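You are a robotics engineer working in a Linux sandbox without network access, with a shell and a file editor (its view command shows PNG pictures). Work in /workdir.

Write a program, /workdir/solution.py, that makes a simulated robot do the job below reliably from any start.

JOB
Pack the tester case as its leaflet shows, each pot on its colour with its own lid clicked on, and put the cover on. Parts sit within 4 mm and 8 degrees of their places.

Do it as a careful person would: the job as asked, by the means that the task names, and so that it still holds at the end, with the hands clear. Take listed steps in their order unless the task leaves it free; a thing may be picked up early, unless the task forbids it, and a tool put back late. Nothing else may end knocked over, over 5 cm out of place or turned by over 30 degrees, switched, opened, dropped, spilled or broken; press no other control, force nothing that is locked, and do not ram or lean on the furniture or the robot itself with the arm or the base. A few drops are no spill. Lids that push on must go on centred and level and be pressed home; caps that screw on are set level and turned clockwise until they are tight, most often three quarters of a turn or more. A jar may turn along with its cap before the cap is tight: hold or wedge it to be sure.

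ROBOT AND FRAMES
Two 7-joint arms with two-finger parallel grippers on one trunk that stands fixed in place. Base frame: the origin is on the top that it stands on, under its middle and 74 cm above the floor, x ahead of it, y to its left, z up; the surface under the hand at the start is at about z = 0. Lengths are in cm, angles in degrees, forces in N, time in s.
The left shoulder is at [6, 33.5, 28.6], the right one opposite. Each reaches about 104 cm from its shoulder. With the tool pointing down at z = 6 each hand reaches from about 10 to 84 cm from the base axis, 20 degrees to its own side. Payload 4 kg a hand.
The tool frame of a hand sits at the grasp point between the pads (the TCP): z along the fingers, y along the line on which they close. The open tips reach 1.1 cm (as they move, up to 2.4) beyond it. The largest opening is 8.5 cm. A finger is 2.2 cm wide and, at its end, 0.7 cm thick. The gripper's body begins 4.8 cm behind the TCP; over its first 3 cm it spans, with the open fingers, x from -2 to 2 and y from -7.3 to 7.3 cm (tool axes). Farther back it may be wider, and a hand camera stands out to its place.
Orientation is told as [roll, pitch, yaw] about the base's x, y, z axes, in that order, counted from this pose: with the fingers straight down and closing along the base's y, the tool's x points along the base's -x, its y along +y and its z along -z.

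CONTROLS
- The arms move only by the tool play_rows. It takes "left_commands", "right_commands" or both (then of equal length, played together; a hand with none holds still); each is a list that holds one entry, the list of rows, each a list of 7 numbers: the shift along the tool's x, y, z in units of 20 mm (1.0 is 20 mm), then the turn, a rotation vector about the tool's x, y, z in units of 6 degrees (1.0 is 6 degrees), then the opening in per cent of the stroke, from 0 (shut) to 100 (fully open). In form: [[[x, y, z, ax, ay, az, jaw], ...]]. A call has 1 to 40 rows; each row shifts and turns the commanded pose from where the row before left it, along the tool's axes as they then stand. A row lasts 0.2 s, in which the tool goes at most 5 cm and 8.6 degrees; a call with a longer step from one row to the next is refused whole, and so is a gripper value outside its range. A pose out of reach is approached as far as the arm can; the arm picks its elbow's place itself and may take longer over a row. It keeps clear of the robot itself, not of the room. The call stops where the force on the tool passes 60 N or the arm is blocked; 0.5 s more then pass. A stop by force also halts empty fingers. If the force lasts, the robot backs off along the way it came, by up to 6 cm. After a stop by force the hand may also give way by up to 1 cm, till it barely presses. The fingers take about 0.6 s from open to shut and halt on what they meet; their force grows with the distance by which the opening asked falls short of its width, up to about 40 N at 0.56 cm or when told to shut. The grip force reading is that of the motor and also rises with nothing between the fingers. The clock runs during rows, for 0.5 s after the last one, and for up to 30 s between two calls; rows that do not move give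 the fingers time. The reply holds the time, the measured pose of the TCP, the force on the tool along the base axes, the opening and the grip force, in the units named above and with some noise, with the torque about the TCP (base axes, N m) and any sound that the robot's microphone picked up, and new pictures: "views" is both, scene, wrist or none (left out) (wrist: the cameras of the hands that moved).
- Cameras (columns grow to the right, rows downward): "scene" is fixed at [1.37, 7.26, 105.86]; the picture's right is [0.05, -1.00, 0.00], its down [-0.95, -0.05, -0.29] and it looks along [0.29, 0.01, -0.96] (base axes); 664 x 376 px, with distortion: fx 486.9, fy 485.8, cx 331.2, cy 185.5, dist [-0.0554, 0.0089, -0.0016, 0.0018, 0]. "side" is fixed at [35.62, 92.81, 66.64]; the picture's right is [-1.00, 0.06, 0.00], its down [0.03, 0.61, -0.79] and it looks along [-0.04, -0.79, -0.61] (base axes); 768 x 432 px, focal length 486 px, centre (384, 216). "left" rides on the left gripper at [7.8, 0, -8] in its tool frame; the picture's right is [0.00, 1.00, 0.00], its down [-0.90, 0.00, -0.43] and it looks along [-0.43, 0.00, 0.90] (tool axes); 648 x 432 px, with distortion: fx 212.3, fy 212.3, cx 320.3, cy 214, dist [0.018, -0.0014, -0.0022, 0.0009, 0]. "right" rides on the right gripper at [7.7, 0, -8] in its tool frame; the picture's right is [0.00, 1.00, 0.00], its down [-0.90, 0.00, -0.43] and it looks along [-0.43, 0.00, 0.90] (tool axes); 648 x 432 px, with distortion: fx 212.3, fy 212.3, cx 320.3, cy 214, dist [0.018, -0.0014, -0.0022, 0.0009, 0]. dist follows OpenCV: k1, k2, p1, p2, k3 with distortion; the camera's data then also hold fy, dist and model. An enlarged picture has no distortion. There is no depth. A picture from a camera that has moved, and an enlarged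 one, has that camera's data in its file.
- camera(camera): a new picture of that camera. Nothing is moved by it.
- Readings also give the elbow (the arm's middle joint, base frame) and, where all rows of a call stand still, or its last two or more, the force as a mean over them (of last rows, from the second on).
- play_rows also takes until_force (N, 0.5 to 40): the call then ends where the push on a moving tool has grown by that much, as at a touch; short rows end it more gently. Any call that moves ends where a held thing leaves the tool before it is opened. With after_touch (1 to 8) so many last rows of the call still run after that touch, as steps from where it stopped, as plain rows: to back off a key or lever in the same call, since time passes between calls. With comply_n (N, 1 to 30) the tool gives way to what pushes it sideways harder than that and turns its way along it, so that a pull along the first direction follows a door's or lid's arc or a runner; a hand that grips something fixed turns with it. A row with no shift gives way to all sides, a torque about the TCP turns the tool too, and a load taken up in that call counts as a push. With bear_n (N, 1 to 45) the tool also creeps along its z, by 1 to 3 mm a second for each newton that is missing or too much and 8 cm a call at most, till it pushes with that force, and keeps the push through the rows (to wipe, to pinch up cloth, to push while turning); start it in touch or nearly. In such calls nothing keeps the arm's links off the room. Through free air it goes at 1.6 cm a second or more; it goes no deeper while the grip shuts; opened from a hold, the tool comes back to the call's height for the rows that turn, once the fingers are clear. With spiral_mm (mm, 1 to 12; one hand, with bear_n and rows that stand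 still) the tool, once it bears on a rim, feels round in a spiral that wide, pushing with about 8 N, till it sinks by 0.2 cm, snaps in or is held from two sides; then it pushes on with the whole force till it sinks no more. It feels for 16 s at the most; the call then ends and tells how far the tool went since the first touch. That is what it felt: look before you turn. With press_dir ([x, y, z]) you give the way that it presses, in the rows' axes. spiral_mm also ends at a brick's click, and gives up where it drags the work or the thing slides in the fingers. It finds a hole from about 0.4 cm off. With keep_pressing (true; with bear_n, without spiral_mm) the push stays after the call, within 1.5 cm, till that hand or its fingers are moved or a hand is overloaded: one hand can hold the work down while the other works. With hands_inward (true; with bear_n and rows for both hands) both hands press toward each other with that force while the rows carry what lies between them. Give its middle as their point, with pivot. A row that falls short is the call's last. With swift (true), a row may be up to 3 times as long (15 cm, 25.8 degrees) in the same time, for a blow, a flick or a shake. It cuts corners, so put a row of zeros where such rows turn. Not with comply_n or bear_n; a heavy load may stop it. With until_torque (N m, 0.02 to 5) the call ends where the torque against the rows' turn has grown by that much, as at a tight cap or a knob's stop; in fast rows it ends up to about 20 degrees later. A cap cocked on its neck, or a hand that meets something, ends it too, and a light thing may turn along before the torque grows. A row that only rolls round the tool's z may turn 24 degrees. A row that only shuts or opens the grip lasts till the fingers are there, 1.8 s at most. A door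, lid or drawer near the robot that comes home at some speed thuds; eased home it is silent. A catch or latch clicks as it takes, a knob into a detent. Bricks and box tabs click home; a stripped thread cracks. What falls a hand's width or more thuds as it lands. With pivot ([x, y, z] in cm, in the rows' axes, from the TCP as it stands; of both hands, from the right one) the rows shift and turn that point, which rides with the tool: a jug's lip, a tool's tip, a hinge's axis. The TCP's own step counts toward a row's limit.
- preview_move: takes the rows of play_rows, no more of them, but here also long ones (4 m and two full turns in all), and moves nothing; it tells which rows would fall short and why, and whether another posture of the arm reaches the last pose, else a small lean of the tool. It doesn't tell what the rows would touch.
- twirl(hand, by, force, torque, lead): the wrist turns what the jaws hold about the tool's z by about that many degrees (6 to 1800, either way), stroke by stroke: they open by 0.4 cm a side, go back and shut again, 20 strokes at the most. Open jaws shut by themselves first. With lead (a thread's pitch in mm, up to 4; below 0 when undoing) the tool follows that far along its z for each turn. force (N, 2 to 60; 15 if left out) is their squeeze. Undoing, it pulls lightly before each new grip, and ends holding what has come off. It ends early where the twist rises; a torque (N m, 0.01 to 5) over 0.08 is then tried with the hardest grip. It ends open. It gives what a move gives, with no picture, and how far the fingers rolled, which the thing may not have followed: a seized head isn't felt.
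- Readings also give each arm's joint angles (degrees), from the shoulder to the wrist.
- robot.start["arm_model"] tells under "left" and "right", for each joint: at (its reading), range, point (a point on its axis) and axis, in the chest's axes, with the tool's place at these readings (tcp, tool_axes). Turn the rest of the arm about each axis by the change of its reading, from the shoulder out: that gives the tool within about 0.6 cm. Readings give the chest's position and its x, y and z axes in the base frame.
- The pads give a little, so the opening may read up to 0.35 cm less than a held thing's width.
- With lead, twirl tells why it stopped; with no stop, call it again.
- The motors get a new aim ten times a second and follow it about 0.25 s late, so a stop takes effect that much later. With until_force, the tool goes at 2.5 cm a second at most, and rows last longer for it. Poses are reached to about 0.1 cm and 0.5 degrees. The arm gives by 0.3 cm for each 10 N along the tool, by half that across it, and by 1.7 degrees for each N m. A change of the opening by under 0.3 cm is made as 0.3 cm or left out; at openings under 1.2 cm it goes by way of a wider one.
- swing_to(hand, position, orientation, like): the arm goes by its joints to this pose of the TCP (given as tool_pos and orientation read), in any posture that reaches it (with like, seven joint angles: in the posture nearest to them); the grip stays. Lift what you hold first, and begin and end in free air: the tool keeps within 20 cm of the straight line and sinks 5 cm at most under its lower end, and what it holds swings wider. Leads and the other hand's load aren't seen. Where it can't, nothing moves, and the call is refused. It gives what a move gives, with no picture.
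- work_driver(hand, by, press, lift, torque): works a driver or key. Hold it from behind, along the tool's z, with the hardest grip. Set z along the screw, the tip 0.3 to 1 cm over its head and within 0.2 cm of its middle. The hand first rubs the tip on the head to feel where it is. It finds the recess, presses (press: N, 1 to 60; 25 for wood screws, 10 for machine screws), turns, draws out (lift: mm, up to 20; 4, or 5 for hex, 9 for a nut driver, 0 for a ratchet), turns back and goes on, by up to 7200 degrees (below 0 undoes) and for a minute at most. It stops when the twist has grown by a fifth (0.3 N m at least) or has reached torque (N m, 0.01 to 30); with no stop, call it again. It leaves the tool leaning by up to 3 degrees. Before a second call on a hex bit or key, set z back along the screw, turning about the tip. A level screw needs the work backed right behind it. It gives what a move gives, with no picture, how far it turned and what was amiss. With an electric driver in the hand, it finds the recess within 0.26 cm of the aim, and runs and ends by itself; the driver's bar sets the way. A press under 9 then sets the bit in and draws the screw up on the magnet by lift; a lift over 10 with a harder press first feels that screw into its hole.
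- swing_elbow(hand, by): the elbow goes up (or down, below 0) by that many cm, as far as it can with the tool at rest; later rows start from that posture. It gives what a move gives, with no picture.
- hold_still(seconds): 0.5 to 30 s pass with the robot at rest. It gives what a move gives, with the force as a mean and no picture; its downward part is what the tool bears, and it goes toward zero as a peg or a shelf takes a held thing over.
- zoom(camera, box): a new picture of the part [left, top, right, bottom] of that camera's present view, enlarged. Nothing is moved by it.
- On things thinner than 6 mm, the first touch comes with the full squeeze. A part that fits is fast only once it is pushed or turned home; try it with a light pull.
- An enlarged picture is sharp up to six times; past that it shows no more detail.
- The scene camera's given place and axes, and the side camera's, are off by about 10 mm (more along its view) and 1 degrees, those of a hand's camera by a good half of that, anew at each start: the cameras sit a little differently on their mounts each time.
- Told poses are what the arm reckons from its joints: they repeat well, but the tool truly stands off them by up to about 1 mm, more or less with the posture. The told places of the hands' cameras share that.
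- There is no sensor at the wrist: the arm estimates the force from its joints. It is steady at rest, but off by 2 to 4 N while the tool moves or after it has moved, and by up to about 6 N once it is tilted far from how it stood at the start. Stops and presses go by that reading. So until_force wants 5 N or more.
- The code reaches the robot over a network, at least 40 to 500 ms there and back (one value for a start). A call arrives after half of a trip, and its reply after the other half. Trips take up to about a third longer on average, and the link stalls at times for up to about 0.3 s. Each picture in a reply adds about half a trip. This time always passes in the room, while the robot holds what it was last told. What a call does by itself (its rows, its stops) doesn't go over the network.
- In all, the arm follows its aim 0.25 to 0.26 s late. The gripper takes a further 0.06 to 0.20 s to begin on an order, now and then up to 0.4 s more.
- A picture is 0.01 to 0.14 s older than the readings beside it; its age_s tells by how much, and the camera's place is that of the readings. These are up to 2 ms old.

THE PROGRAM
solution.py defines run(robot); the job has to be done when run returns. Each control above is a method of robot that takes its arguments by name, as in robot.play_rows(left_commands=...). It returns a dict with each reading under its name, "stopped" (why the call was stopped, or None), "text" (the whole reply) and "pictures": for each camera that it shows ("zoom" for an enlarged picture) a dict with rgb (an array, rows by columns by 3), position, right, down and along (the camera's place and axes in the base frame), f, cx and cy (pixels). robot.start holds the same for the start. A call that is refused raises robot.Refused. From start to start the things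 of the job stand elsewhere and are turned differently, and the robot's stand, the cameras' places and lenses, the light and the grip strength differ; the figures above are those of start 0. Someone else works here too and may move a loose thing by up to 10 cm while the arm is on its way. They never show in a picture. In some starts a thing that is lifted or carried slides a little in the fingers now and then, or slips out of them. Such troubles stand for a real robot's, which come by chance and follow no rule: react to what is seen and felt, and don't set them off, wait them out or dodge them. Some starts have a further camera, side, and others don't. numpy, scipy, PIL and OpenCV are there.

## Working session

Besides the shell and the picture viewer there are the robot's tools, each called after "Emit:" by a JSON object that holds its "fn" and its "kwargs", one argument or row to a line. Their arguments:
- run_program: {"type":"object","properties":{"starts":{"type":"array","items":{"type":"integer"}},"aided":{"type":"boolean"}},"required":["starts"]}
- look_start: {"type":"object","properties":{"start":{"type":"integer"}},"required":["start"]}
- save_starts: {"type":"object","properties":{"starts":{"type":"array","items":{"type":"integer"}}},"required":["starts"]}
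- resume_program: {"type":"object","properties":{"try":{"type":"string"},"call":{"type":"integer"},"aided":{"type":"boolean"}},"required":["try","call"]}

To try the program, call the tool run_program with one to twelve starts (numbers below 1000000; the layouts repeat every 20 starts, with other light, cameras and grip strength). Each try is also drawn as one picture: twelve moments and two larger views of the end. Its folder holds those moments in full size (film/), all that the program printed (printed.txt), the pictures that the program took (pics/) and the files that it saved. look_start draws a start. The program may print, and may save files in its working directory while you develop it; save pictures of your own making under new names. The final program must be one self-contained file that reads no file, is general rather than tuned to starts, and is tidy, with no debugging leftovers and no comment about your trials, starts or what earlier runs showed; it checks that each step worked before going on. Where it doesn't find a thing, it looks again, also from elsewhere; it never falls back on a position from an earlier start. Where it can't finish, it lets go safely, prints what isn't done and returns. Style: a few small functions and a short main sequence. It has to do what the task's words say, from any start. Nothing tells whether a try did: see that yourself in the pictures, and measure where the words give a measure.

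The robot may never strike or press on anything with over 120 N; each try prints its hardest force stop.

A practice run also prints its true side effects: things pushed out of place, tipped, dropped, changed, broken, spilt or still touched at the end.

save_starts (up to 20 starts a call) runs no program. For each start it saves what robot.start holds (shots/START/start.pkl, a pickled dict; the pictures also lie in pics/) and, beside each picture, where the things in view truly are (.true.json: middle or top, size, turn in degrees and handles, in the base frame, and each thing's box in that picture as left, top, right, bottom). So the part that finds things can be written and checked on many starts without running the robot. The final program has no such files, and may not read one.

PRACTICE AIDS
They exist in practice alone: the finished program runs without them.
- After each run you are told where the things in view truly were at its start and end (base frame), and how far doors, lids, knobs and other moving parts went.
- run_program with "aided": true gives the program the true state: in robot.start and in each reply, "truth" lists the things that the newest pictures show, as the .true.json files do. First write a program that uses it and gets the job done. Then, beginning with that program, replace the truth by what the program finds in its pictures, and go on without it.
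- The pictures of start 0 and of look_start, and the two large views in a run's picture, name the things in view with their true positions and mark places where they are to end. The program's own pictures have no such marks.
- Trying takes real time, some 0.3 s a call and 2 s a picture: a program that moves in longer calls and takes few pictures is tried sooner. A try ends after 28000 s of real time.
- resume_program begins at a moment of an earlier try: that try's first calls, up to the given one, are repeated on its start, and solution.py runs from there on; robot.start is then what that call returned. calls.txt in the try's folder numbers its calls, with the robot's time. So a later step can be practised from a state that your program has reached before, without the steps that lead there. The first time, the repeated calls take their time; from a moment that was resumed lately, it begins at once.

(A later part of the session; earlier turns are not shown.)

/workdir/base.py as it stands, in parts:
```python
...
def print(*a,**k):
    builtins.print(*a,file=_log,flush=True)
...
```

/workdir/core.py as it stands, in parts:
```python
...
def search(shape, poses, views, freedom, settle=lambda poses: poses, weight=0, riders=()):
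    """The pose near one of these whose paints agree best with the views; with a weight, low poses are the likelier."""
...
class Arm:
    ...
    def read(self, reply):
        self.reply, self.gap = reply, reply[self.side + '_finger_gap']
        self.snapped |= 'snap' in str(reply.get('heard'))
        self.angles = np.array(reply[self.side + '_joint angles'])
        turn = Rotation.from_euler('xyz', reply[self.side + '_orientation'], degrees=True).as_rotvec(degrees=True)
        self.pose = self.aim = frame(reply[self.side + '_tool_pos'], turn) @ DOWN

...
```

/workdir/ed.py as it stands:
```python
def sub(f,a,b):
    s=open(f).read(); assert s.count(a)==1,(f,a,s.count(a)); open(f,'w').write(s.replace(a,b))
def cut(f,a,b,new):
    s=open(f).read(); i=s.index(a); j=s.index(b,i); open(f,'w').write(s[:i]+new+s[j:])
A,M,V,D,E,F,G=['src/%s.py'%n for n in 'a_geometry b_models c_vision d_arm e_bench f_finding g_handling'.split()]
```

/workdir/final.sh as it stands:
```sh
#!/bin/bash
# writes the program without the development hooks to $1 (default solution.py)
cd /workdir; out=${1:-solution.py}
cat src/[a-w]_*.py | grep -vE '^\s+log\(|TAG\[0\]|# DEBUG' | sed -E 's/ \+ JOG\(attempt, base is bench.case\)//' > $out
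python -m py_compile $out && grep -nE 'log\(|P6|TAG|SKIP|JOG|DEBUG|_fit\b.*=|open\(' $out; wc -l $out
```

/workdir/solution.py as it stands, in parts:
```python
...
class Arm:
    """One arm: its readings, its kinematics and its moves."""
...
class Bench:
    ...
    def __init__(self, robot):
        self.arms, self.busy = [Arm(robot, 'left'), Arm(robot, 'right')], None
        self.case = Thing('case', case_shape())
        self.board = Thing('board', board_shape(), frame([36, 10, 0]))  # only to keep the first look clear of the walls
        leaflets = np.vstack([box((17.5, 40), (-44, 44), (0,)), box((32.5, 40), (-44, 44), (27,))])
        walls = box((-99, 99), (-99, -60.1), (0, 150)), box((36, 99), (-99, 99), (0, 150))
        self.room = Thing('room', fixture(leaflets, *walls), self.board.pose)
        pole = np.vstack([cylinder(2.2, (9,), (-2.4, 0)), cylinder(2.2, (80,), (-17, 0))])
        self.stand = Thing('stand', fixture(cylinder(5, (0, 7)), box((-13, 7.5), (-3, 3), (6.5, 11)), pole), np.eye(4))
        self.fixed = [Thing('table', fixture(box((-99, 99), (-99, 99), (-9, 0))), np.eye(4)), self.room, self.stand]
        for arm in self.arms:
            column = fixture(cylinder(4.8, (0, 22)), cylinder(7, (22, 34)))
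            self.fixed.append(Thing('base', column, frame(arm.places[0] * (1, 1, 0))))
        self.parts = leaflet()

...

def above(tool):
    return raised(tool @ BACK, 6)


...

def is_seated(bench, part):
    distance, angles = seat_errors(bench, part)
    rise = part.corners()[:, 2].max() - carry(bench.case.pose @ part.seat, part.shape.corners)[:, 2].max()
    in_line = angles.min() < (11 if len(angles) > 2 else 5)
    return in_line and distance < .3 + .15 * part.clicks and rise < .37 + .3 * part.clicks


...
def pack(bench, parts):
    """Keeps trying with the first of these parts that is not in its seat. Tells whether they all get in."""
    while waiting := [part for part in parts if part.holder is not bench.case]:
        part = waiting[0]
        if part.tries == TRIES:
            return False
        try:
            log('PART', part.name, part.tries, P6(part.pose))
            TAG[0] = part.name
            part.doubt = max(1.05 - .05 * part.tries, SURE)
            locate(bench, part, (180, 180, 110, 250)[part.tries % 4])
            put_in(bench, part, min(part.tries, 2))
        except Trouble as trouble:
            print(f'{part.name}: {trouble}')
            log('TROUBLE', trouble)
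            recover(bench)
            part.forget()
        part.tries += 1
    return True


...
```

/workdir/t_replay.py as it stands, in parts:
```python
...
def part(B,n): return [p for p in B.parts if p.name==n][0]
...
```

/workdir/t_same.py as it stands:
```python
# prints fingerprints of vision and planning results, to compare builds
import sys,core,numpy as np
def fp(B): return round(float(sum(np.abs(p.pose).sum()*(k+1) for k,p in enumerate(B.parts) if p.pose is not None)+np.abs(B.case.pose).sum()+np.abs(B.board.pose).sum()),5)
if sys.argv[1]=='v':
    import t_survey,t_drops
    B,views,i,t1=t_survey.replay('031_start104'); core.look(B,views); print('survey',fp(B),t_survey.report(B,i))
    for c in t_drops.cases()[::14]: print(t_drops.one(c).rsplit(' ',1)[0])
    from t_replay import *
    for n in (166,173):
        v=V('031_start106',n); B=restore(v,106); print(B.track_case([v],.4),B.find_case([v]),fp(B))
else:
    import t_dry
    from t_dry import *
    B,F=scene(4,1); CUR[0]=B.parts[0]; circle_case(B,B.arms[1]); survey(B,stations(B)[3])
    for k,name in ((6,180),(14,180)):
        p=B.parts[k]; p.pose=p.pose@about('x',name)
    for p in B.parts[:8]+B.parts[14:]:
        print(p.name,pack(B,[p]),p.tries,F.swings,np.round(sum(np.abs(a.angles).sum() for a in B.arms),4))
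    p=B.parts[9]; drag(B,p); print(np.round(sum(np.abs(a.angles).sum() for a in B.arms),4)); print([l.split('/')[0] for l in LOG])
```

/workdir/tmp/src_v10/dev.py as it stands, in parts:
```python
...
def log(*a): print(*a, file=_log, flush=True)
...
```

```bash
cd /workdir && cat > t_spiral.py <<'E'
import sys,re,glob,numpy as np
rows=[]
for f in sorted(glob.glob('runs/02[89]*/log.txt')+glob.glob('runs/03*/log.txt')):
    L=open(f).read().split('\n'); name=None
    for i,l in enumerate(L):
        if l.startswith('PART'): name=' '.join(l.split()[1:3])
        if 'spiral from' in l:
            a=float(l.split()[2]); pr=[x for x in L[i:i+4] if x.startswith('   proud')]
            if not pr: continue
            b=float(pr[0].split()[1])
            P=[np.array(eval(re.search(r'(\[[-0-9., ]+\]) \[',x)[1])) for x in (L[i-1],L[i+1])]
            T=[float(x.split()[1]) if x.split()[0][-1]==']' else 0 for x in (L[i-1],L[i+1])]
            rows.append((name.split()[0],a,b,np.hypot(*(P[1]-P[0])[:2]),P[1][2]-P[0][2],T[1]-T[0],f[5:17]))
for n in sorted({r[0] for r in rows}):
    R=sorted([r for r in rows if r[0]==n],key=lambda r:r[1]); print(n,len(R))
    print('  '+' | '.join('%.2f>%.2f %.1f'%(r[1],r[2],r[3]) for r in R))
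E
python t_spiral.py; grep -A1 "spiral from" runs/032_start138/log.txt | cut -c1-420; grep NEAR runs/032_start133/log.txt
```

```text
blue 2
  0.75>0.15 0.6 | 0.81>0.07 0.8
brush 101
  -0.21>-0.35 0.0 | -0.21>-0.27 0.2 | -0.19>-0.27 0.8 | -0.17>-0.27 0.1 | -0.17>-0.25 0.9 | -0.16>-0.23 0.1 | -0.16>-0.38 0.1 | -0.14>-0.30 0.0 | -0.14>-0.22 0.0 | -0.13>-0.31 0.1 | -0.13>-0.17 0.0 | -0.12>-0.29 0.2 | -0.12>-0.26 0.1 | -0.12>-0.26 0.3 | -0.12>-0.30 0.1 | -0.12>-0.32 0.1 | -0.12>-0.29 0.2 | -0.12>-0.22 0.1 | -0.12>-0.31 0.4 | -0.11>-0.41 0.6 | -0.11>-0.30 0.1 | -0.11>-0.23 0.1 | -0.10>-0.28 0.4 | -0.10>-0.15 0.1 | -0.09>-0.22 0.2 | -0.08>-0.24 0.1 | -0.08>-0.21 0.1 | -0.07>-0.27 0.1 | -0.07>-0.22 0.1 | -0.07>-0.19 0.3 | -0.06>-0.20 0.1 | -0.05>-0.19 0.4 | -0.05>-0.25 0.1 | -0.04>-0.04 0.1 | -0.04>-0.19 0.1 | -0.04>-0.29 0.3 | -0.04>-0.12 0.4 | -0.01>-0.22 0.1 | -0.00>-0.10 0.1 | -0.00>-0.18 0.1 | 0.01>-0.14 0.2 | 0.01>-0.07 0.1 | 0.01>-0.33 0.5 | 0.02>-0.28 0.6 | 0.02>-0.12 0.1 | 0.04>-0.26 0.6 | 0.04>-0.11 0.1 | 0.04>-0.27 0.5 | 0.05>-0.27 0.4 | 0.05>-0.13 0.4 | 0.06>-0.02 0.5 | 0.06>-0.07 0.1 | 0.07>-0.04 0.1 | 0.07>-0.07 0.0 | 0.07>-0.08 0.0 | 0.07>-0.05 0.3 | 0.07>-0.04 0.1 | 0.08>0.02 0.5 | 0.08>-0.10 0.0 | 0.08>-0.02 0.1 | 0.08>-0.10 0.4 | 0.09>0.01 0.0 | 0.09>-0.05 0.0 | 0.09>-0.09 0.1 | 0.10>-0.04 0.0 | 0.12>-0.06 0.1 | 0.13>-0.01 0.0 | 0.13>-0.01 0.0 | 0.14>-0.05 0.1 | 0.15>-0.05 0.3 | 0.15>-0.01 0.2 | 0.16>-0.07 0.2 | 0.16>-0.01 0.1 | 0.16>0.02 0.1 | 0.18>-0.09 0.1 | 0.20>-0.05 0.0 | 0.20>-0.22 0.4 | 0.20>-0.06 0.0 | 0.22>-0.27 0.0 | 0.24>-0.10 1.1 | 0.24>-0.25 0.4 | 0.24>0.02 0.7 | 0.24>-0.01 0.1 | 0.24>-0.15 0.7 | 0.25>-0.08 0.0 | 0.26>-0.02 0.0 | 0.27>-0.30 0.5 | 0.27>-0.29 0.7 | 0.28>0.11 0.2 | 0.29>0.00 0.6 | 0.30>0.03 0.5 | 0.30>0.14 0.1 | 0.34>0.25 0.5 | 0.34>0.05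 0.1 | 0.37>-0.17 0.2 | 0.41>0.20 0.7 | 0.43>-0.09 0.3 | 0.45>-0.22 0.4 | 0.52>-0.09 0.6 | 0.62>-0.08 0.5 | 0.64>-0.04 0.6
cover 1
  0.93>0.62 0.1
green 7
  0.75>0.04 0.3 | 0.78>0.12 0.4 | 0.79>0.13 0.3 | 0.80>-0.05 0.2 | 0.81>0.16 0.4 | 0.83>0.16 0.2 | 1.35>-0.08 0.2
orange 8
  0.82>0.18 0.1 | 0.87>0.24 0.1 | 0.87>0.26 0.0 | 0.91>-0.01 0.2 | 0.96>0.36 0.1 | 0.98>0.34 0.1 | 1.02>0.16 0.4 | 1.94>-0.01 0.1
purple 5
  0.59>-0.20 0.3 | 0.70>0.06 0.1 | 1.36>0.32 0.4 | 1.41>0.08 0.5 | 1.59>1.40 0.9
red 7
  0.69>-0.03 0.3 | 0.80>0.36 0.6 | 0.80>0.16 0.5 | 0.80>0.06 0.4 | 0.82>0.02 0.1 | 0.85>0.35 0.1 | 0.92>-0.15 0.1
roller 1
  1.22>0.04 0.9
swatch 51
  -0.11>-0.21 0.8 | -0.08>-0.18 1.0 | -0.08>-0.21 0.9 | -0.07>-0.15 0.5 | -0.07>-0.20 0.1 | -0.06>-0.11 0.9 | -0.05>-0.09 0.9 | -0.04>-0.20 0.1 | -0.03>-0.04 0.9 | -0.03>-0.09 0.9 | -0.03>-0.13 1.0 | -0.03>-0.16 0.2 | -0.02>-0.09 0.1 | -0.02>-0.07 0.4 | -0.02>-0.04 0.9 | -0.02>-0.15 0.5 | -0.01>-0.10 0.9 | -0.01>-0.03 1.0 | -0.01>-0.12 0.4 | 0.00>-0.05 0.4 | 0.00>-0.14 0.2 | -0.00>-0.15 0.1 | -0.00>-0.16 0.3 | 0.01>-0.09 0.9 | 0.01>-0.05 0.8 | 0.01>-0.06 0.3 | 0.01>-0.09 1.0 | 0.01>-0.07 1.0 | 0.01>-0.06 1.0 | 0.01>-0.08 1.1 | 0.02>-0.11 0.9 | 0.02>-0.05 0.9 | 0.02>-0.14 0.1 | 0.03>-0.04 0.9 | 0.03>-0.03 0.9 | 0.05>-0.01 0.9 | 0.07>-0.03 0.1 | 0.07>0.02 0.6 | 0.16>-0.25 0.2 | 0.18>-0.16 0.8 | 0.19>-0.21 1.0 | 0.21>-0.17 0.8 | 0.23>-0.15 1.2 | 0.23>0.10 0.1 | 0.42>-0.10 0.1 | 0.44>-0.09 0.8 | 0.46>-0.05 0.3 | 0.46>-0.13 0.6 | 0.50>-0.09 0.5 | 0.51>-0.03 1.0 | 0.53>-0.02 0.3
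yellow 4
  0.68>0.07 0.4 | 0.75>0.16 0.4 | 0.83>0.16 0.4 | 0.84>0.16 0.7
   spiral from 1.94 [33.54  2.28  8.29]
  [92] 219.6 play_ r n=2 {'bear_n': 8} [33.59, 2.33, 6.34] [-0.2, -30.3, 89.4] F [0.2, -0.3, 5.0] gap 3.61  
--
   spiral from -0.02 [23.23  0.85  6.42]
  [354] 774.3 play_ l n=2 {'bear_n': 8} [23.3, 1.37, 6.29] [-0.2, -0.6, -93.4] F [-3.5, -5.1, 8.6] gap 3.0  
--
   spiral from -0.12 [19.61  7.47  6.3 ]
  [373] 824.1 play_ l n=2 {'bear_n': 8} [19.76, 7.87, 6.11] [0.2, 2.4, 81.4] F [-4.2, -2.6, 8.3] gap 1.2  
--
   spiral from 0.09 [18.45 -3.19  6.12]
  [392] 883.7 play_ l n=2 {'bear_n': 8} [18.52, -3.16, 5.94] [-0.4, -2.3, -96.4] F [-2.6, -6.6, 8.5] gap 1.2  
--
   spiral from 0.04 [20.08  7.58  6.27]
  [451] 1034.2 play_ l n=2 {'bear_n': 8} [20.36, 8.02, 5.96] [0.7, -1.0, 82.1] F [-1.2, 8.2, 9.0] gap 1.2  
   NEAR left 4.5 1.6 [100.7  40.2  47.1  94.  -57.8  50.6 -72.5]
```

```bash
cd /workdir && python - <<'E'
from ed import *
sub(E,"        self.arms, self.busy = [Arm(robot, 'left'), Arm(robot, 'right')], None\n","        self.robot, self.arms, self.busy = robot, [Arm(robot, 'left'), Arm(robot, 'right')], None\n")
sub(G,"""        except Trouble as trouble:
            print(f'{part.name}""","""        except (Trouble, bench.robot.Refused) as trouble:
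            print(f'{part.name}""")
sub(G,"""    except Trouble as trouble:
        print(trouble)""","""    except (Trouble, robot.Refused) as trouble:
        print(trouble)""")
sub(G,"""def above(tool):
""","""def above(tool):
    \"\"\"Where the hand waits before it comes to this pose, and after.\"\"\"
""")
sub(G,"""def is_seated(bench, part):
""","""def is_seated(bench, part):
    \"\"\"Whether the part is believed to be in line with its seat and down in it.\"\"\"
""")
E
cp -r src tmp/src_v11; ./final.sh; cp solution.py tmp/final_v11.py; sed -n '/^# -* picking/,$p' solution.py | sed -n '95,240p'; grep -n '#' solution.py | grep -v '^[0-9]*:# ---'
```

```text
551:def best_fit(thing, views, others, freedom, reach, riders=(), tries=5, hint=None, enough=GOOD_FIT):
922:            best_fit(board, views, self.things(), freedom, .8, tries=12, hint=hint, enough=.75)
1006:            support = best_fit(part, views, bench.things(), freedom, span, tries=2 + 4 * shape.clear)
1326:    support = best_fit(part, views, bench.things(), slides, .35, tries=16, hint=hint, enough=.92)
1560 solution.py
def bear(arm, path, **options):
    """Moves along the path with a light push downward."""
    arm.play(path, bear_n=8, press_dir=(-arm.aim[2, :3]).tolist(), **options)


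def pick(bench, part, goals, whim):
    """Takes hold of the part in a way that suits one of the goals. Returns the arm and that goal, or None."""
    for visit in range(4):
        move = plan(bench, part, goals, whim * (visit == 0))
        if move is None:
            return None
        arm, tool, goal = move
        distance, angle = apart(arm.pose, above(tool))
        if visit and arm is bench.busy and distance < 5 and angle < 50:
            break
        bench.use(arm)
        bench.travel(arm, above(tool), opening=part.width + 3)
        part.forget()
        look(bench, [arm.view(around(part.last[:3, 3], part.shape.radius + 5))])
        if part.pose is None:
            look(bench, [arm.view()])
        if part.pose is None:
            raise Trouble('it is no longer there')
    else:
        raise Trouble('it does not stay in its place')
    openings = part.width + np.array([1.4, .9, .5])
    gaps = np.array([bench.clearance(tool[None], hand_points(opening), [part]).min() for opening in openings])
    if angle > SMALL_TURN:
        bench.travel(arm, above(tool))
    bench.move(arm, [above(tool)], openings[np.argmax(gaps >= min(.2, gaps[-1] - .03))])
    if feel(arm, [tool @ BACK, tool]) > .35:
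        raise Trouble('the fingers met something')
    if arm.reply['stopped']:
        arm.play([raised(arm.pose, .25)])
    arm.play([arm.aim], 0)
    if not arm.holds(part) or arm.gap > part.width + .5:
        part.forget()
        raise Trouble('the fingers did not close on it')
    part.pass_to(arm)
    return arm, goal


def sight(bench, arm, part, views):
    """Measures how the part sits in the fingers."""
    if not arm.holds(part):
        raise Trouble('it has slipped out')
    turn = 14 / part.shape.radius
    slides = np.kron(np.eye(2), arm.pose[:3, :3].T) * np.c_[[.35, .05, .3, turn * (part.width > 2) / 2 + .3, turn, .5]]
    hint = search(part.shape, part.pose[None], views[-1:], slides * 1.5)
    support = best_fit(part, views, bench.things(), slides, .35, tries=16, hint=hint, enough=.92)
    if max(sureness(bench, part, views, support), support) < SURE:
        raise Trouble('it cannot be made out in the fingers')


def place(bench, arm, part, base, goal):
    """Sets the held part down at the goal, which is given relative to the case or the board."""
    def tool(height):
        return raised(base.pose @ goal @ inv(part.offset), height)

    def proud():
        return (arm.pose - tool(0))[2, 3]

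    def measure(reach):
        views = [arm.view(), arm.view(carry(part.pose, part.shape.corners[abs(part.shape.corners).max(1) < 6.5] * 1.4))]
        sight(bench, arm, part, views)
        if base is bench.case and not bench.track_case(views, reach):
            raise Trouble('the case is not to be seen')

    high, enough = CARRY - carry(base.pose @ goal, part.shape.corners)[:, 2].min(), .65 * min(part.depth, .85)
    for _ in range(3):
        load = np.vstack([hand_points(part.width), carry(part.offset, part.shape.corners)])
        bench.travel(arm, tool(high), load=load, floor=CARRY)
        measure(.5)
        if np.less(apart(arm.pose, tool(high)), (3, SMALL_TURN)).all():
            break
    for attempt in range(4):
        if bench.clearance(tool(0)[None], hand_points(part.width + .3)).min() < -.1:
            raise Trouble('the fingers have no room there')
        if feel(arm, [tool(proud()), tool(part.depth + .8)]) > .5:
            raise Trouble('something is in the way')
        measure(.6 if attempt else .3)
        aside = frame(RANDOM.normal(0, .06 * attempt, 3) * (1, 1, 0))
        feel(arm, [aside @ tool(part.depth + .6), aside @ tool(-.4)], 6, .2)
        if not arm.holds(part):
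            raise Trouble('it has slipped out')
        if proud() > enough or base is bench.case and part.slotted:
            bear(arm, [arm.aim] * 2, spiral_mm=4)
            if base is bench.case and proud() < enough:
                base.pose = frame((arm.pose - tool(0))[:3, 3] * (1, 1, 0)) @ base.pose
        if proud() < enough:
            return
        bench.move(arm, [raised(arm.pose, part.depth + .8 - proud())])
    raise Trouble('it does not go in')


def let_go(bench, arm):
    """Opens the fingers a little and draws the hand back."""
    for part in bench.held_by(arm):
        part.pass_to(None)
    arm.play([arm.aim], max(arm.opening, arm.gap + .5))
    if arm.pose[2, 3] < 14:
        arm.play([arm.pose @ BACK, above(arm.pose)], rest=1)


def press_home(bench, arm, lid):
    """Presses on the middle of a lid with shut fingers. Tells whether it is then as low as a shut lid."""
    top = (bench.case.pose @ lid.seat)[:3, 3] + (0, 0, .6)
    tools = frame(top) @ about('z', np.arange(0, 360, 15)) @ DOWN @ frame([0, 0, -tip_reach(0)])
    hover = bench.best_pose(arm, raised(tools, 5), apart(arm.pose, tools)[1] / 20)
    bench.move(arm, [hover], 0)
    feel(arm, [raised(hover, -3.8), *line(raised(hover, -3.8), raised(hover, -5.3), .25)], 6)
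    touch = arm.pose[2, 3] - tools[0, 2, 3]
    if touch < .6:
        arm.play([arm.aim], rest=5, bear_n=30)
    proud = arm.pose[2, 3] - tools[0, 2, 3]
    arm.play([raised(hover, 2)], rest=1)
    return -.45 < proud < .03


def seat_errors(bench, part):
    """How far the part is from its seat, and the angle to each of its like poses there."""
    seat = bench.case.pose @ part.seat
    x, y, z = (part.pose - seat)[:3, 3]
    return norm([x, y, max(z - .1, 0)]), apart(seat @ part.symmetries, part.pose)[1]


def is_seated(bench, part):
    """Whether the part is believed to be in line with its seat and down in it."""
    distance, angles = seat_errors(bench, part)
    rise = part.corners()[:, 2].max() - carry(bench.case.pose @ part.seat, part.shape.corners)[:, 2].max()
    in_line = angles.min() < (11 if len(angles) > 2 else 5)
    return in_line and distance < .3 + .15 * part.clicks and rise < .37 + .3 * part.clicks


def check(bench, part, views):
    """Measures where a part lies that has been put in; it is lost if it is not there."""
    support = best_fit(part, views, bench.things(), np.diag([.2, .2, .2, *[8 / part.shape.radius] * 3]), .4)
    sure = sureness(bench, part, views, support)
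    if max(sure, support) < SURE:
        part.forget()


def set_aside(bench, part, whim):
    """Puts the part on a free spot of the board. Tells whether it could be taken."""
    for goals in free_spots(bench, part):
        held = pick(bench, part, goals, whim)
97:PAINTS = {  # ranges of hue, saturation and brightness after white balance
106:VOTES = {  # common paints count for less than the usual -1 to 1
111:# The inside of the case in its own axes. A slot has x, y, half width, half length and half the gap in its rails.
372:GOOD_FIT = .8  # the share of a model's edges that the picture's edges meet
373:EDGE_SPACING = 2.5  # pixels; edges that run closer together cannot be told apart
720:PARKING = {'left': (2, 50, 30), 'right': (8, -44, 30)}  # from the middle of the board
734:        self.board = Thing('board', board_shape(), frame([36, 10, 0]))  # only to keep the first look clear of the walls
946:SURE = .7  # the least sureness at which a pose is believed
1185:CARRY = 7.8  # the least height of a carried part
1186:TRIES = 12  # for each part
1187:SMALL_TURN = 10  # in larger turns along a straight line the elbow may stray
```

Emit:
{"fn": "run_program", "kwargs": {
  "starts": [140,141,144,145,146,147,148,149,151,155,158,159]
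}}

```text
start 140: the program ran to its end; ended at 1058 s after 486 calls; force stops 0; side effects: none; picture: runs/033_start140/film.png
truly, at the start (base frame, cm): red tester middle [32.7, -11.7, 2.9], turned -72.0 degrees; orange tester middle [10.4, 15.1, 2.0], turned -40.0 degrees; yellow tester middle [13.6, -23.1, 2.0], turned -15.0 degrees; green tester middle [9.1, 2.3, 2.0], turned 30.0 degrees; blue tester middle [35.6, -1.6, 2.9], turned 72.0 degrees; purple tester middle [14.5, -13.7, 2.0], turned -28.0 degrees; mini roller middle [51.5, 10.0, 3.4], turned 137.0 degrees; mini brush middle [45.7, 26.8, 1.5], turned -88.0 degrees; mini roller middle [45.0, 1.9, 3.4], turned -4.0 degrees; mini brush middle [50.7, 26.8, 1.5], turned -93.0 degrees; swatch book middle [45.0, 46.1, 1.6], turned -36.0 degrees; case cover middle [27.5, 45.0, 5.0], turned 92.0 degrees; red lid middle [33.3, -22.0, 1.5], turned -25.0 degrees; orange lid middle [42.5, -25.4, 1.5], turned -161.0 degrees; yellow lid middle [43.1, -4.3, 1.5], turned -92.0 degrees; green lid middle [44.5, -10.6, 1.5], turned 51.0 degrees
truly, at the end (base frame, cm): red tester middle [39.1, 23.7, 3.9], turned 142.0 degrees; orange tester middle [38.7, 18.3, 3.9], turned -89.0 degrees; yellow tester middle [38.4, 13.0, 3.9], turned -127.0 degrees; green tester middle [33.6, 24.1, 3.9], turned 3.0 degrees; blue tester middle [33.2, 18.7, 3.9], turned 121.0 degrees; purple tester middle [32.9, 13.4, 3.9], turned -118.0 degrees; mini roller middle [32.6, 7.6, 4.4], turned 113.0 degrees; mini brush middle [23.9, 10.9, 3.9], turned -95.0 degrees; mini roller middle [38.0, 7.2, 4.4], turned 75.0 degrees; mini brush middle [24.4, 21.9, 3.9], turned -93.0 degrees; swatch book middle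 [28.2, 16.3, 4.0], turned -93.0 degrees; case cover middle [31.8, 15.9, 6.0], turned -93.0 degrees; red lid middle [39.1, 23.7, 5.7], turned 55.0 degrees; orange lid middle [38.7, 18.3, 5.7], turned 39.0 degrees; yellow lid middle [38.4, 13.0, 5.7], turned -60.0 degrees; green lid middle [33.6, 24.1, 5.7], turned -127.0 degrees
brush: it cannot be made out in the fingers
The case is packed and covered.

start 141: the program ran to its end; ended at 1055 s after 420 calls; force stops 0; side effects: none; picture: runs/033_start141/film.png
truly, at the start (base frame, cm): red tester middle [25.3, -26.1, 2.9], turned 49.0 degrees; orange tester middle [9.9, -7.7, 2.0], turned -68.0 degrees; yellow tester middle [31.4, -24.1, 2.9], turned -21.0 degrees; green tester middle [21.9, -3.4, 2.9], turned 174.0 degrees; blue tester middle [36.4, -4.7, 2.9], turned 161.0 degrees; purple tester middle [12.7, 17.2, 2.0], turned 154.0 degrees; mini roller middle [48.2, 13.3, 3.4], turned -90.0 degrees; mini brush middle [45.7, 26.8, 1.5], turned -88.0 degrees; mini roller middle [48.2, 6.3, 3.4], turned -90.0 degrees; mini brush middle [50.7, 26.8, 1.5], turned -93.0 degrees; swatch book middle [50.6, 42.4, 1.6], turned 85.0 degrees; case cover middle [27.9, 50.0, 5.0], turned 47.0 degrees; red lid middle [38.3, -22.0, 1.5], turned -123.0 degrees; orange lid middle [36.0, -15.8, 1.5], turned 91.0 degrees; yellow lid middle [50.1, 0.8, 1.5], turned 26.0 degrees; green lid middle [43.2, -28.4, 1.2], turned 16.0 degrees
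truly, at the end (base frame, cm): red tester middle [38.9, 24.0, 3.9], turned -93.0 degrees; orange tester middle [38.7, 18.5, 3.9], turned -88.0 degrees; yellow tester middle [38.5, 13.2, 3.9], turned -82.0 degrees; green tester middle [33.4, 24.2, 3.9], turned -97.0 degrees; blue tester middle [33.2, 18.7, 3.9], turned -60.0 degrees; purple tester middle [33.1, 13.4, 3.9], turned 93.0 degrees; mini roller middle [33.0, 7.6, 4.4], turned -125.0 degrees; mini brush middle [24.2, 21.6, 3.9], turned -90.0 degrees; mini roller middle [38.4, 7.4, 4.4], turned -103.0 degrees; mini brush middle [24.0, 10.6, 3.9], turned -91.0 degrees; swatch book middle [28.3, 16.1, 4.0], turned -92.0 degrees; case cover middle [31.8, 16.0, 6.0], turned 88.0 degrees; red lid middle [38.9, 24.0, 5.7], turned 18.0 degrees; orange lid middle [38.7, 18.5, 5.7], turned 125.0 degrees; yellow lid middle [38.5, 13.2, 5.7], turned -107.0 degrees; green lid middle [33.4, 24.2, 5.7], turned -102.0 degrees
The case is packed and covered.

start 144: the program ran to its end; ended at 1045 s after 445 calls; force stops 0; side effects: none; picture: runs/033_start144/film.png
truly, at the start (base frame, cm): red tester middle [25.2, -23.9, 2.9], turned 75.0 degrees; orange tester middle [14.2, 16.5, 2.0], turned 171.0 degrees; yellow tester middle [28.0, -10.3, 2.9], turned 120.0 degrees; green tester middle [15.7, -1.4, 2.0], turned 132.0 degrees; blue tester middle [32.7, -3.7, 2.9], turned -81.0 degrees; purple tester middle [17.0, -13.9, 1.8], turned -91.0 degrees; mini roller middle [37.2, 31.1, 3.4], turned 7.0 degrees; mini brush middle [45.7, 26.8, 1.5], turned -88.0 degrees; mini roller middle [47.8, 18.5, 3.4], turned -19.0 degrees; mini brush middle [50.3, 29.4, 1.5], turned 78.0 degrees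; swatch book middle [47.2, 50.6, 1.6], turned 81.0 degrees; case cover middle [26.8, 52.5, 4.8], turned -6.0 degrees; red lid middle [46.8, -13.0, 1.5], turned -114.0 degrees; orange lid middle [49.6, -21.6, 1.5], turned -33.0 degrees; yellow lid middle [47.6, 4.0, 1.5], turned -41.0 degrees; green lid middle [42.3, -20.1, 1.5], turned -134.0 degrees
truly, at the end (base frame, cm): red tester middle [38.8, 23.5, 3.9], turned -58.0 degrees; orange tester middle [38.6, 18.1, 3.9], turned 110.0 degrees; yellow tester middle [38.5, 12.7, 3.9], turned 12.0 degrees; green tester middle [33.3, 23.7, 3.9], turned -55.0 degrees; blue tester middle [33.1, 18.2, 3.9], turned -60.0 degrees; purple tester middle [33.0, 13.0, 3.9], turned -172.0 degrees; mini roller middle [38.3, 7.0, 4.4], turned -136.0 degrees; mini brush middle [23.8, 10.3, 3.9], turned -90.0 degrees; mini roller middle [32.9, 7.1, 4.4], turned -54.0 degrees; mini brush middle [24.1, 21.2, 3.9], turned -92.0 degrees; swatch book middle [28.2, 15.7, 4.0], turned -92.0 degrees; case cover middle [31.8, 15.4, 6.0], turned -92.0 degrees; red lid middle [38.8, 23.5, 5.7], turned 33.0 degrees; orange lid middle [38.6, 18.1, 5.7], turned 14.0 degrees; yellow lid middle [38.5, 12.7, 5.7], turned -153.0 degrees; green lid middle [33.3, 23.7, 5.7], turned 58.0 degrees
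purple pot: the left hand has no free way
The case is packed and covered.

start 145: the program ran to its end; ended at 1207 s after 452 calls; force stops 0; side effects: none; picture: runs/033_start145/film.png
truly, at the start (base frame, cm): red tester middle [31.4, -17.2, 2.9], turned 32.0 degrees; orange tester middle [15.4, 10.8, 2.0], turned 0.0 degrees; yellow tester middle [31.3, -24.6, 2.9], turned 77.0 degrees; green tester middle [14.4, -14.5, 2.0], turned -27.0 degrees; blue tester middle [31.8, -4.1, 2.9], turned 94.0 degrees; purple tester middle [14.9, 3.1, 2.0], turned -129.0 degrees; mini roller middle [46.4, 16.8, 3.4], turned -136.0 degrees; mini brush middle [45.7, 26.8, 1.5], turned -88.0 degrees; mini roller middle [45.2, 2.8, 3.4], turned -90.0 degrees; mini brush middle [52.2, 4.0, 1.5], turned 83.0 degrees; swatch book middle [47.2, 54.0, 1.6], turned 86.0 degrees; case cover middle [28.2, 48.4, 5.0], turned -19.0 degrees; red lid middle [39.5, -28.1, 1.2], turned 163.0 degrees; orange lid middle [46.8, -25.2, 1.5], turned 15.0 degrees; yellow lid middle [50.9, -5.2, 1.5], turned 60.0 degrees; green lid middle [38.4, -21.0, 1.5], turned 143.0 degrees
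truly, at the end (base frame, cm): red tester middle [39.0, 23.1, 3.9], turned -101.0 degrees; orange tester middle [39.1, 17.6, 3.9], turned -21.0 degrees; yellow tester middle [39.3, 12.3, 3.9], turned 30.0 degrees; green tester middle [33.5, 22.9, 3.9], turned -137.0 degrees; blue tester middle [33.6, 17.4, 3.9], turned 109.0 degrees; purple tester middle [33.8, 12.1, 3.9], turned 39.0 degrees; mini roller middle [39.5, 6.5, 4.4], turned -147.0 degrees; mini brush middle [24.8, 9.0, 3.9], turned -89.0 degrees; mini roller middle [34.0, 6.3, 4.4], turned -124.0 degrees; mini brush middle [24.5, 19.8, 3.9], turned -87.0 degrees; swatch book middle [28.8, 14.4, 4.0], turned -89.0 degrees; case cover middle [32.4, 14.6, 6.0], turned -88.0 degrees; red lid middle [39.0, 23.1, 5.7], turned -57.0 degrees; orange lid middle [39.1, 17.6, 5.7], turned -88.0 degrees; yellow lid middle [39.3, 12.3, 5.7], turned 17.0 degrees; green lid middle [33.5, 22.9, 5.7], turned -38.0 degrees
orange lid: the fingers did not close on it
The case is packed and covered.

start 146: the program ran to its end; ended at 1008 s after 442 calls; force stops 0; side effects: none; picture: runs/033_start146/film.png
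truly, at the start (base frame, cm): red tester middle [24.8, -31.3, 1.8], turned 3.0 degrees; orange tester middle [13.2, -11.3, 2.0], turned 143.0 degrees; yellow tester middle [27.2, -18.5, 2.9], turned -130.0 degrees; green tester middle [19.1, -3.1, 2.5], turned 96.0 degrees; blue tester middle [33.9, -2.8, 2.9], turned 157.0 degrees; purple tester middle [19.0, -18.7, 2.4], turned -172.0 degrees; mini roller middle [45.7, 10.1, 3.4], turned -100.0 degrees; mini brush middle [47.0, 32.0, 1.5], turned -94.0 degrees; mini roller middle [51.4, 5.7, 3.4], turned -125.0 degrees; mini brush middle [50.7, 26.8, 1.5], turned -93.0 degrees; swatch book middle [48.1, 51.4, 1.6], turned 118.0 degrees; case cover middle [31.7, 44.3, 5.0], turned -90.0 degrees; red lid middle [33.1, -25.9, 1.5], turned -54.0 degrees; orange lid middle [49.2, -9.6, 1.5], turned 7.0 degrees; yellow lid middle [48.7, -3.7, 1.5], turned -90.0 degrees; green lid middle [36.6, -10.0, 1.5], turned -145.0 degrees
truly, at the end (base frame, cm): red tester middle [38.3, 23.6, 3.9], turned 106.0 degrees; orange tester middle [38.2, 18.2, 3.9], turned -59.0 degrees; yellow tester middle [38.0, 12.8, 3.9], turned 106.0 degrees; green tester middle [32.8, 23.8, 3.9], turned 116.0 degrees; blue tester middle [32.6, 18.4, 3.9], turned 172.0 degrees; purple tester middle [32.5, 13.0, 3.9], turned -11.0 degrees; mini roller middle [32.4, 7.2, 4.4], turned -125.0 degrees; mini brush middle [23.3, 10.4, 3.9], turned -91.0 degrees; mini roller middle [37.8, 7.1, 4.4], turned -66.0 degrees; mini brush middle [23.8, 21.2, 3.9], turned -92.0 degrees; swatch book middle [27.6, 15.8, 4.0], turned -91.0 degrees; case cover middle [31.2, 15.5, 6.0], turned -92.0 degrees; red lid middle [38.3, 23.6, 5.7], turned 17.0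 degrees; orange lid middle [38.2, 18.2, 5.7], turned 20.0 degrees; yellow lid middle [38.0, 12.8, 5.7], turned 127.0 degrees; green lid middle [32.8, 23.8, 5.7], turned 19.0 degrees
The case is packed and covered.

start 147: the program ran to its end; ended at 924 s after 428 calls; force stops 0; side effects: none; picture: runs/033_start147/film.png
truly, at the start (base frame, cm): red tester middle [29.4, -10.8, 2.9], turned 42.0 degrees; orange tester middle [12.6, 12.8, 2.0], turned -111.0 degrees; yellow tester middle [13.3, -24.3, 2.0], turned -4.0 degrees; green tester middle [22.6, -11.5, 2.9], turned -62.0 degrees; blue tester middle [34.2, -3.9, 2.9], turned -75.0 degrees; purple tester middle [10.3, 2.1, 2.0], turned 100.0 degrees; mini roller middle [46.7, 16.4, 3.4], turned -156.0 degrees; mini brush middle [45.7, 26.8, 1.5], turned -88.0 degrees; mini roller middle [47.1, 8.2, 3.4], turned -46.0 degrees; mini brush middle [50.6, 34.7, 1.5], turned -96.0 degrees; swatch book middle [49.0, 51.0, 1.6], turned -76.0 degrees; case cover middle [28.3, 46.7, 5.0], turned -124.0 degrees; red lid middle [40.6, -24.2, 1.5], turned -94.0 degrees; orange lid middle [49.0, -27.6, 1.4], turned -165.0 degrees; yellow lid middle [51.3, 0.8, 1.5], turned -10.0 degrees; green lid middle [39.6, -11.8, 1.5], turned -107.0 degrees
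truly, at the end (base frame, cm): red tester middle [38.3, 23.4, 3.9], turned -84.0 degrees; orange tester middle [38.1, 18.0, 3.9], turned -147.0 degrees; yellow tester middle [37.9, 12.6, 3.9], turned -131.0 degrees; green tester middle [32.9, 23.6, 3.9], turned -126.0 degrees; blue tester middle [32.6, 18.1, 3.9], turned 48.0 degrees; purple tester middle [32.5, 12.8, 3.9], turned -35.0 degrees; mini roller middle [37.7, 6.8, 4.4], turned -93.0 degrees; mini brush middle [23.8, 21.1, 3.9], turned -93.0 degrees; mini roller middle [32.3, 7.0, 4.4], turned -81.0 degrees; mini brush middle [23.3, 10.1, 3.9], turned -91.0 degrees; swatch book middle [27.5, 15.5, 4.0], turned -92.0 degrees; case cover middle [31.2, 15.4, 6.0], turned -92.0 degrees; red lid middle [38.3, 23.4, 5.7], turned 58.0 degrees; orange lid middle [38.1, 18.0, 5.7], turned -160.0 degrees; yellow lid middle [37.9, 12.6, 5.7], turned -55.0 degrees; green lid middle [32.9, 23.6, 5.7], turned 49.0 degrees
yellow pot: the fingers did not close on it
The case is packed and covered.

start 148: the program ran to its end; ended at 1017 s after 447 calls; force stops 0; side effects: none; picture: runs/033_start148/film.png
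truly, at the start (base frame, cm): red tester middle [32.7, -16.7, 2.9], turned -72.0 degrees; orange tester middle [16.2, 12.0, 2.0], turned 156.0 degrees; yellow tester middle [27.1, -13.8, 2.9], turned -6.0 degrees; green tester middle [9.0, -4.7, 2.0], turned 45.0 degrees; blue tester middle [34.4, -9.2, 2.9], turned 148.0 degrees; purple tester middle [13.7, -20.5, 2.0], turned -22.0 degrees; mini roller middle [49.9, 9.0, 3.4], turned -157.0 degrees; mini brush middle [45.7, 21.8, 1.5], turned -88.0 degrees; mini roller middle [50.5, 15.6, 3.4], turned 41.0 degrees; mini brush middle [50.8, 25.7, 1.5], turned 88.0 degrees; swatch book middle [45.1, 42.1, 1.6], turned 84.0 degrees; case cover middle [31.7, 39.3, 5.0], turned -90.0 degrees; red lid middle [50.7, -30.7, 1.5], turned 44.0 degrees; orange lid middle [33.8, -33.6, 1.1], turned 52.0 degrees; yellow lid middle [46.4, -4.6, 1.5], turned -1.0 degrees; green lid middle [42.5, -20.2, 1.5], turned -145.0 degrees
truly, at the end (base frame, cm): red tester middle [39.3, 18.7, 3.9], turned 155.0 degrees; orange tester middle [39.0, 13.2, 3.9], turned 122.0 degrees; yellow tester middle [38.6, 8.0, 3.9], turned -147.0 degrees; green tester middle [33.9, 19.1, 3.9], turned -77.0 degrees; blue tester middle [33.5, 13.6, 3.9], turned 159.0 degrees; purple tester middle [33.2, 8.3, 3.9], turned 164.0 degrees; mini roller middle [38.2, 2.2, 4.4], turned -78.0 degrees; mini brush middle [24.8, 17.0, 3.9], turned -94.0 degrees; mini roller middle [32.8, 2.6, 4.4], turned -2.0 degrees; mini brush middle [23.9, 6.1, 3.9], turned -94.0 degrees; swatch book middle [28.4, 11.2, 4.0], turned -94.0 degrees; case cover middle [31.9, 11.0, 6.0], turned 86.0 degrees; red lid middle [39.3, 18.7, 5.7], turned 93.0 degrees; orange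 lid middle [39.0, 13.2, 5.7], turned 39.0 degrees; yellow lid middle [38.6, 8.0, 5.7], turned -145.0 degrees; green lid middle [33.9, 19.1, 5.7], turned 41.0 degrees
The case is packed and covered.

start 149: the program ran to its end; ended at 1056 s after 425 calls; force stops 0; side effects: none; picture: runs/033_start149/film.png
truly, at the start (base frame, cm): red tester middle [32.6, -18.2, 2.9], turned 48.0 degrees; orange tester middle [19.0, -9.0, 2.4], turned -68.0 degrees; yellow tester middle [30.8, -25.0, 2.9], turned -58.0 degrees; green tester middle [16.2, 8.5, 2.0], turned 51.0 degrees; blue tester middle [48.8, 18.4, 2.9], turned -21.0 degrees; purple tester middle [23.7, -15.6, 2.9], turned -153.0 degrees; mini roller middle [51.3, 36.8, 3.4], turned 144.0 degrees; mini brush middle [33.7, -3.0, 1.5], turned 79.0 degrees; mini roller middle [48.2, 6.3, 3.4], turned -90.0 degrees; mini brush middle [50.7, 26.8, 1.5], turned -93.0 degrees; swatch book middle [50.2, 51.4, 1.6], turned -79.0 degrees; case cover middle [30.6, 45.5, 5.0], turned 103.0 degrees; red lid middle [39.6, -17.3, 1.5], turned 134.0 degrees; orange lid middle [51.0, -25.9, 1.5], turned -56.0 degrees; yellow lid middle [49.9, -5.1, 1.5], turned 70.0 degrees; green lid middle [42.5, -9.6, 1.5], turned -81.0 degrees
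truly, at the end (base frame, cm): red tester middle [39.6, 22.8, 3.9], turned -153.0 degrees; orange tester middle [39.2, 17.4, 3.9], turned -102.0 degrees; yellow tester middle [38.8, 12.0, 3.9], turned 108.0 degrees; green tester middle [34.2, 23.2, 3.9], turned 143.0 degrees; blue tester middle [33.8, 17.8, 3.9], turned 96.0 degrees; purple tester middle [33.4, 12.5, 3.9], turned -175.0 degrees; mini roller middle [33.0, 6.6, 4.4], turned 79.0 degrees; mini brush middle [24.8, 21.2, 3.9], turned -94.0 degrees; mini roller middle [38.4, 6.3, 4.4], turned -29.0 degrees; mini brush middle [24.1, 10.2, 3.9], turned -93.0 degrees; swatch book middle [28.6, 15.4, 4.0], turned -94.0 degrees; case cover middle [32.2, 15.1, 6.0], turned -94.0 degrees; red lid middle [39.6, 22.8, 5.7], turned 114.0 degrees; orange lid middle [39.2, 17.4, 5.7], turned 11.0 degrees; yellow lid middle [38.8, 12.0, 5.7], turned -65.0 degrees; green lid middle [34.2, 23.2, 5.7], turned 90.0 degrees
The case is packed and covered.

start 151: the program ran to its end; ended at 1050 s after 460 calls; force stops 0; side effects: none; picture: runs/033_start151/film.png
truly, at the start (base frame, cm): red tester middle [16.1, -30.5, 2.9], turned 6.0 degrees; orange tester middle [16.1, -10.2, 2.9], turned 78.0 degrees; yellow tester middle [27.3, -21.0, 2.9], turned 125.0 degrees; green tester middle [18.5, -17.4, 2.9], turned 178.0 degrees; blue tester middle [27.7, -8.7, 2.9], turned -81.0 degrees; purple tester middle [0.4, -11.1, 2.0], turned -37.0 degrees; mini roller middle [44.7, 12.5, 3.4], turned 127.0 degrees; mini brush middle [40.7, 21.8, 1.5], turned -88.0 degrees; mini roller middle [41.2, 3.7, 3.4], turned 149.0 degrees; mini brush middle [45.7, 21.8, 1.5], turned -93.0 degrees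; swatch book middle [44.1, 39.4, 1.6], turned -75.0 degrees; case cover middle [26.7, 39.3, 5.0], turned -90.0 degrees; red lid middle [44.3, -17.2, 1.5], turned 126.0 degrees; orange lid middle [36.8, -24.4, 1.5], turned 45.0 degrees; yellow lid middle [45.2, -6.0, 1.5], turned -61.0 degrees; green lid middle [32.7, -31.7, 1.5], turned -21.0 degrees
truly, at the end (base frame, cm): red tester middle [34.3, 17.6, 3.9], turned -133.0 degrees; orange tester middle [34.1, 12.2, 3.9], turned 23.0 degrees; yellow tester middle [34.0, 6.8, 3.9], turned 7.0 degrees; green tester middle [28.9, 17.8, 3.9], turned -102.0 degrees; blue tester middle [28.6, 12.4, 3.9], turned -58.0 degrees; purple tester middle [28.4, 7.0, 3.9], turned 124.0 degrees; mini roller middle [28.3, 1.3, 4.4], turned 85.0 degrees; mini brush middle [19.8, 15.3, 3.9], turned -91.0 degrees; mini roller middle [33.7, 1.1, 4.4], turned 146.0 degrees; mini brush middle [19.3, 4.3, 3.9], turned -92.0 degrees; swatch book middle [23.6, 9.7, 4.0], turned -92.0 degrees; case cover middle [27.2, 9.7, 6.0], turned -92.0 degrees; red lid middle [34.3, 17.6, 5.7], turned -77.0 degrees; orange lid middle [34.1, 12.2, 5.7], turned 82.0 degrees; yellow lid middle [34.0, 6.8, 5.7], turned 168.0 degrees; green lid middle [28.9, 17.8, 5.7], turned 146.0 degrees
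swatch book: stopped (left hand): the held thing left the tool; the commanded pose is now the measured one
The case is packed and covered.

start 155: the program ran to its end; ended at 987 s after 419 calls; force stops 0; side effects: none; picture: runs/033_start155/film.png
truly, at the start (base frame, cm): red tester middle [30.7, -45.5, 2.9], turned -5.0 degrees; orange tester middle [6.0, -10.5, 2.0], turned -33.0 degrees; yellow tester middle [30.6, -38.1, 2.9], turned 81.0 degrees; green tester middle [22.3, -40.3, 2.9], turned 133.0 degrees; blue tester middle [35.7, -26.1, 2.9], turned -72.0 degrees; purple tester middle [5.3, -23.1, 2.0], turned 148.0 degrees; mini roller middle [51.6, -7.4, 3.4], turned -143.0 degrees; mini brush middle [45.7, 6.8, 1.5], turned -88.0 degrees; mini roller middle [49.1, -18.7, 3.4], turned -94.0 degrees; mini brush middle [50.7, 6.8, 1.5], turned -93.0 degrees; swatch book middle [48.2, 25.3, 1.6], turned -93.0 degrees; case cover middle [27.2, 33.1, 4.8], turned 106.0 degrees; red lid middle [38.2, -45.6, 1.5], turned 179.0 degrees; orange lid middle [47.8, -43.1, 1.5], turned 53.0 degrees; yellow lid middle [51.0, -24.1, 1.5], turned -3.0 degrees; green lid middle [42.7, -35.0, 1.5], turned 140.0 degrees
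truly, at the end (base frame, cm): red tester middle [38.4, 3.0, 3.9], turned 151.0 degrees; orange tester middle [38.0, -2.4, 3.9], turned -105.0 degrees; yellow tester middle [37.6, -7.7, 3.9], turned 7.0 degrees; green tester middle [32.9, 3.3, 3.9], turned -59.0 degrees; blue tester middle [32.5, -2.0, 3.9], turned -109.0 degrees; purple tester middle [32.2, -7.3, 3.9], turned 144.0 degrees; mini roller middle [37.2, -13.4, 4.4], turned -173.0 degrees; mini brush middle [23.7, 1.4, 3.9], turned -96.0 degrees; mini roller middle [31.8, -13.1, 4.4], turned -122.0 degrees; mini brush middle [23.0, -9.5, 3.9], turned -95.0 degrees; swatch book middle [27.3, -4.4, 4.0], turned -94.0 degrees; case cover middle [31.0, -4.7, 6.0], turned -94.0 degrees; red lid middle [38.4, 3.0, 5.7], turned -115.0 degrees; orange lid middle [38.0, -2.4, 5.7], turned 42.0 degrees; yellow lid middle [37.6, -7.7, 5.7], turned -21.0 degrees; green lid middle [32.9, 3.3, 5.7], turned -52.0 degrees
The case is packed and covered.

start 158: the program ran to its end; ended at 948 s after 422 calls; force stops 0; side effects: none; picture: runs/033_start158/film.png
truly, at the start (base frame, cm): red tester middle [18.7, -41.6, 2.9], turned -116.0 degrees; orange tester middle [-2.7, -21.9, 2.0], turned 150.0 degrees; yellow tester middle [27.4, -28.4, 2.9], turned 78.0 degrees; green tester middle [-1.1, -11.1, 2.0], turned 25.0 degrees; blue tester middle [29.0, -20.2, 2.9], turned -160.0 degrees; purple tester middle [8.3, -9.9, 2.0], turned -76.0 degrees; mini roller middle [45.1, 0.7, 3.4], turned -125.0 degrees; mini brush middle [41.3, 15.6, 1.5], turned 94.0 degrees; mini roller middle [34.6, 16.7, 3.4], turned -64.0 degrees; mini brush middle [46.5, 16.4, 1.5], turned 96.0 degrees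; swatch book middle [43.3, 38.0, 1.6], turned -78.0 degrees; case cover middle [26.9, 35.9, 5.0], turned -92.0 degrees; red lid middle [37.0, -31.4, 1.5], turned 119.0 degrees; orange lid middle [43.7, -34.7, 1.5], turned -90.0 degrees; yellow lid middle [42.8, -15.3, 1.5], turned 60.0 degrees; green lid middle [38.1, -42.0, 1.5], turned -137.0 degrees
truly, at the end (base frame, cm): red tester middle [34.2, 7.7, 3.9], turned 141.0 degrees; orange tester middle [33.6, 2.3, 3.9], turned -90.0 degrees; yellow tester middle [33.1, -3.0, 3.9], turned -12.0 degrees; green tester middle [28.7, 8.2, 3.9], turned -17.0 degrees; blue tester middle [28.2, 2.9, 3.9], turned -152.0 degrees; purple tester middle [27.7, -2.5, 3.9], turned 73.0 degrees; mini roller middle [32.6, -8.7, 4.4], turned -142.0 degrees; mini brush middle [19.6, 6.4, 3.9], turned -96.0 degrees; mini roller middle [27.2, -8.2, 4.4], turned -98.0 degrees; mini brush middle [18.4, -4.4, 3.9], turned -94.0 degrees; swatch book middle [23.0, 0.6, 4.0], turned -95.0 degrees; case cover middle [26.5, 0.1, 6.0], turned 85.0 degrees; red lid middle [34.2, 7.7, 5.7], turned 153.0 degrees; orange lid middle [33.6, 2.3, 5.7], turned -103.0 degrees; yellow lid middle [33.1, -3.0, 5.7], turned -41.0 degrees; green lid middle [28.7, 8.2, 5.7], turned 82.0 degrees
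The case is packed and covered.

start 159: the program ran to its end; ended at 1079 s after 446 calls; force stops 0; side effects: none; picture: runs/033_start159/film.png
truly, at the start (base frame, cm): red tester middle [6.6, -22.5, 2.0], turned 99.0 degrees; orange tester middle [26.0, -10.4, 2.9], turned 93.0 degrees; yellow tester middle [28.9, -31.8, 1.8], turned -7.0 degrees; green tester middle [14.5, -6.8, 2.0], turned -6.0 degrees; blue tester middle [35.7, -2.9, 2.9], turned -176.0 degrees; purple tester middle [19.0, -17.8, 2.4], turned -158.0 degrees; mini roller middle [50.4, 11.5, 3.4], turned -153.0 degrees; mini brush middle [45.7, 26.8, 1.5], turned -88.0 degrees; mini roller middle [49.4, 18.7, 3.4], turned -109.0 degrees; mini brush middle [50.7, 26.8, 1.5], turned -93.0 degrees; swatch book middle [48.2, 45.3, 1.6], turned -93.0 degrees; case cover middle [31.5, 49.0, 5.0], turned 171.0 degrees; red lid middle [43.5, -28.0, 1.2], turned 150.0 degrees; orange lid middle [39.9, -21.5, 1.5], turned 82.0 degrees; yellow lid middle [46.8, 4.7, 1.5], turned -30.0 degrees; green lid middle [51.3, -26.1, 1.5], turned -110.0 degrees
truly, at the end (base frame, cm): red tester middle [39.4, 24.0, 3.9], turned -109.0 degrees; orange tester middle [39.4, 18.5, 3.9], turned 75.0 degrees; yellow tester middle [39.4, 13.2, 3.9], turned 152.0 degrees; green tester middle [33.9, 24.0, 3.9], turned 109.0 degrees; blue tester middle [33.9, 18.6, 3.9], turned -105.0 degrees; purple tester middle [33.9, 13.2, 3.9], turned 24.0 degrees; mini roller middle [33.9, 7.5, 4.4], turned 169.0 degrees; mini brush middle [25.0, 10.5, 3.9], turned -92.0 degrees; mini roller middle [39.3, 7.4, 4.4], turned -121.0 degrees; mini brush middle [25.0, 21.3, 3.9], turned -91.0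 degrees; swatch book middle [29.0, 15.8, 4.0], turned -90.0 degrees; case cover middle [32.6, 15.8, 6.0], turned -90.0 degrees; red lid middle [39.4, 24.0, 5.7], turned -59.0 degrees; orange lid middle [39.4, 18.5, 5.7], turned 151.0 degrees; yellow lid middle [39.4, 13.2, 5.7], turned -150.0 degrees; green lid middle [33.9, 24.0, 5.7], turned 4.0 degrees
The case is packed and covered.
```

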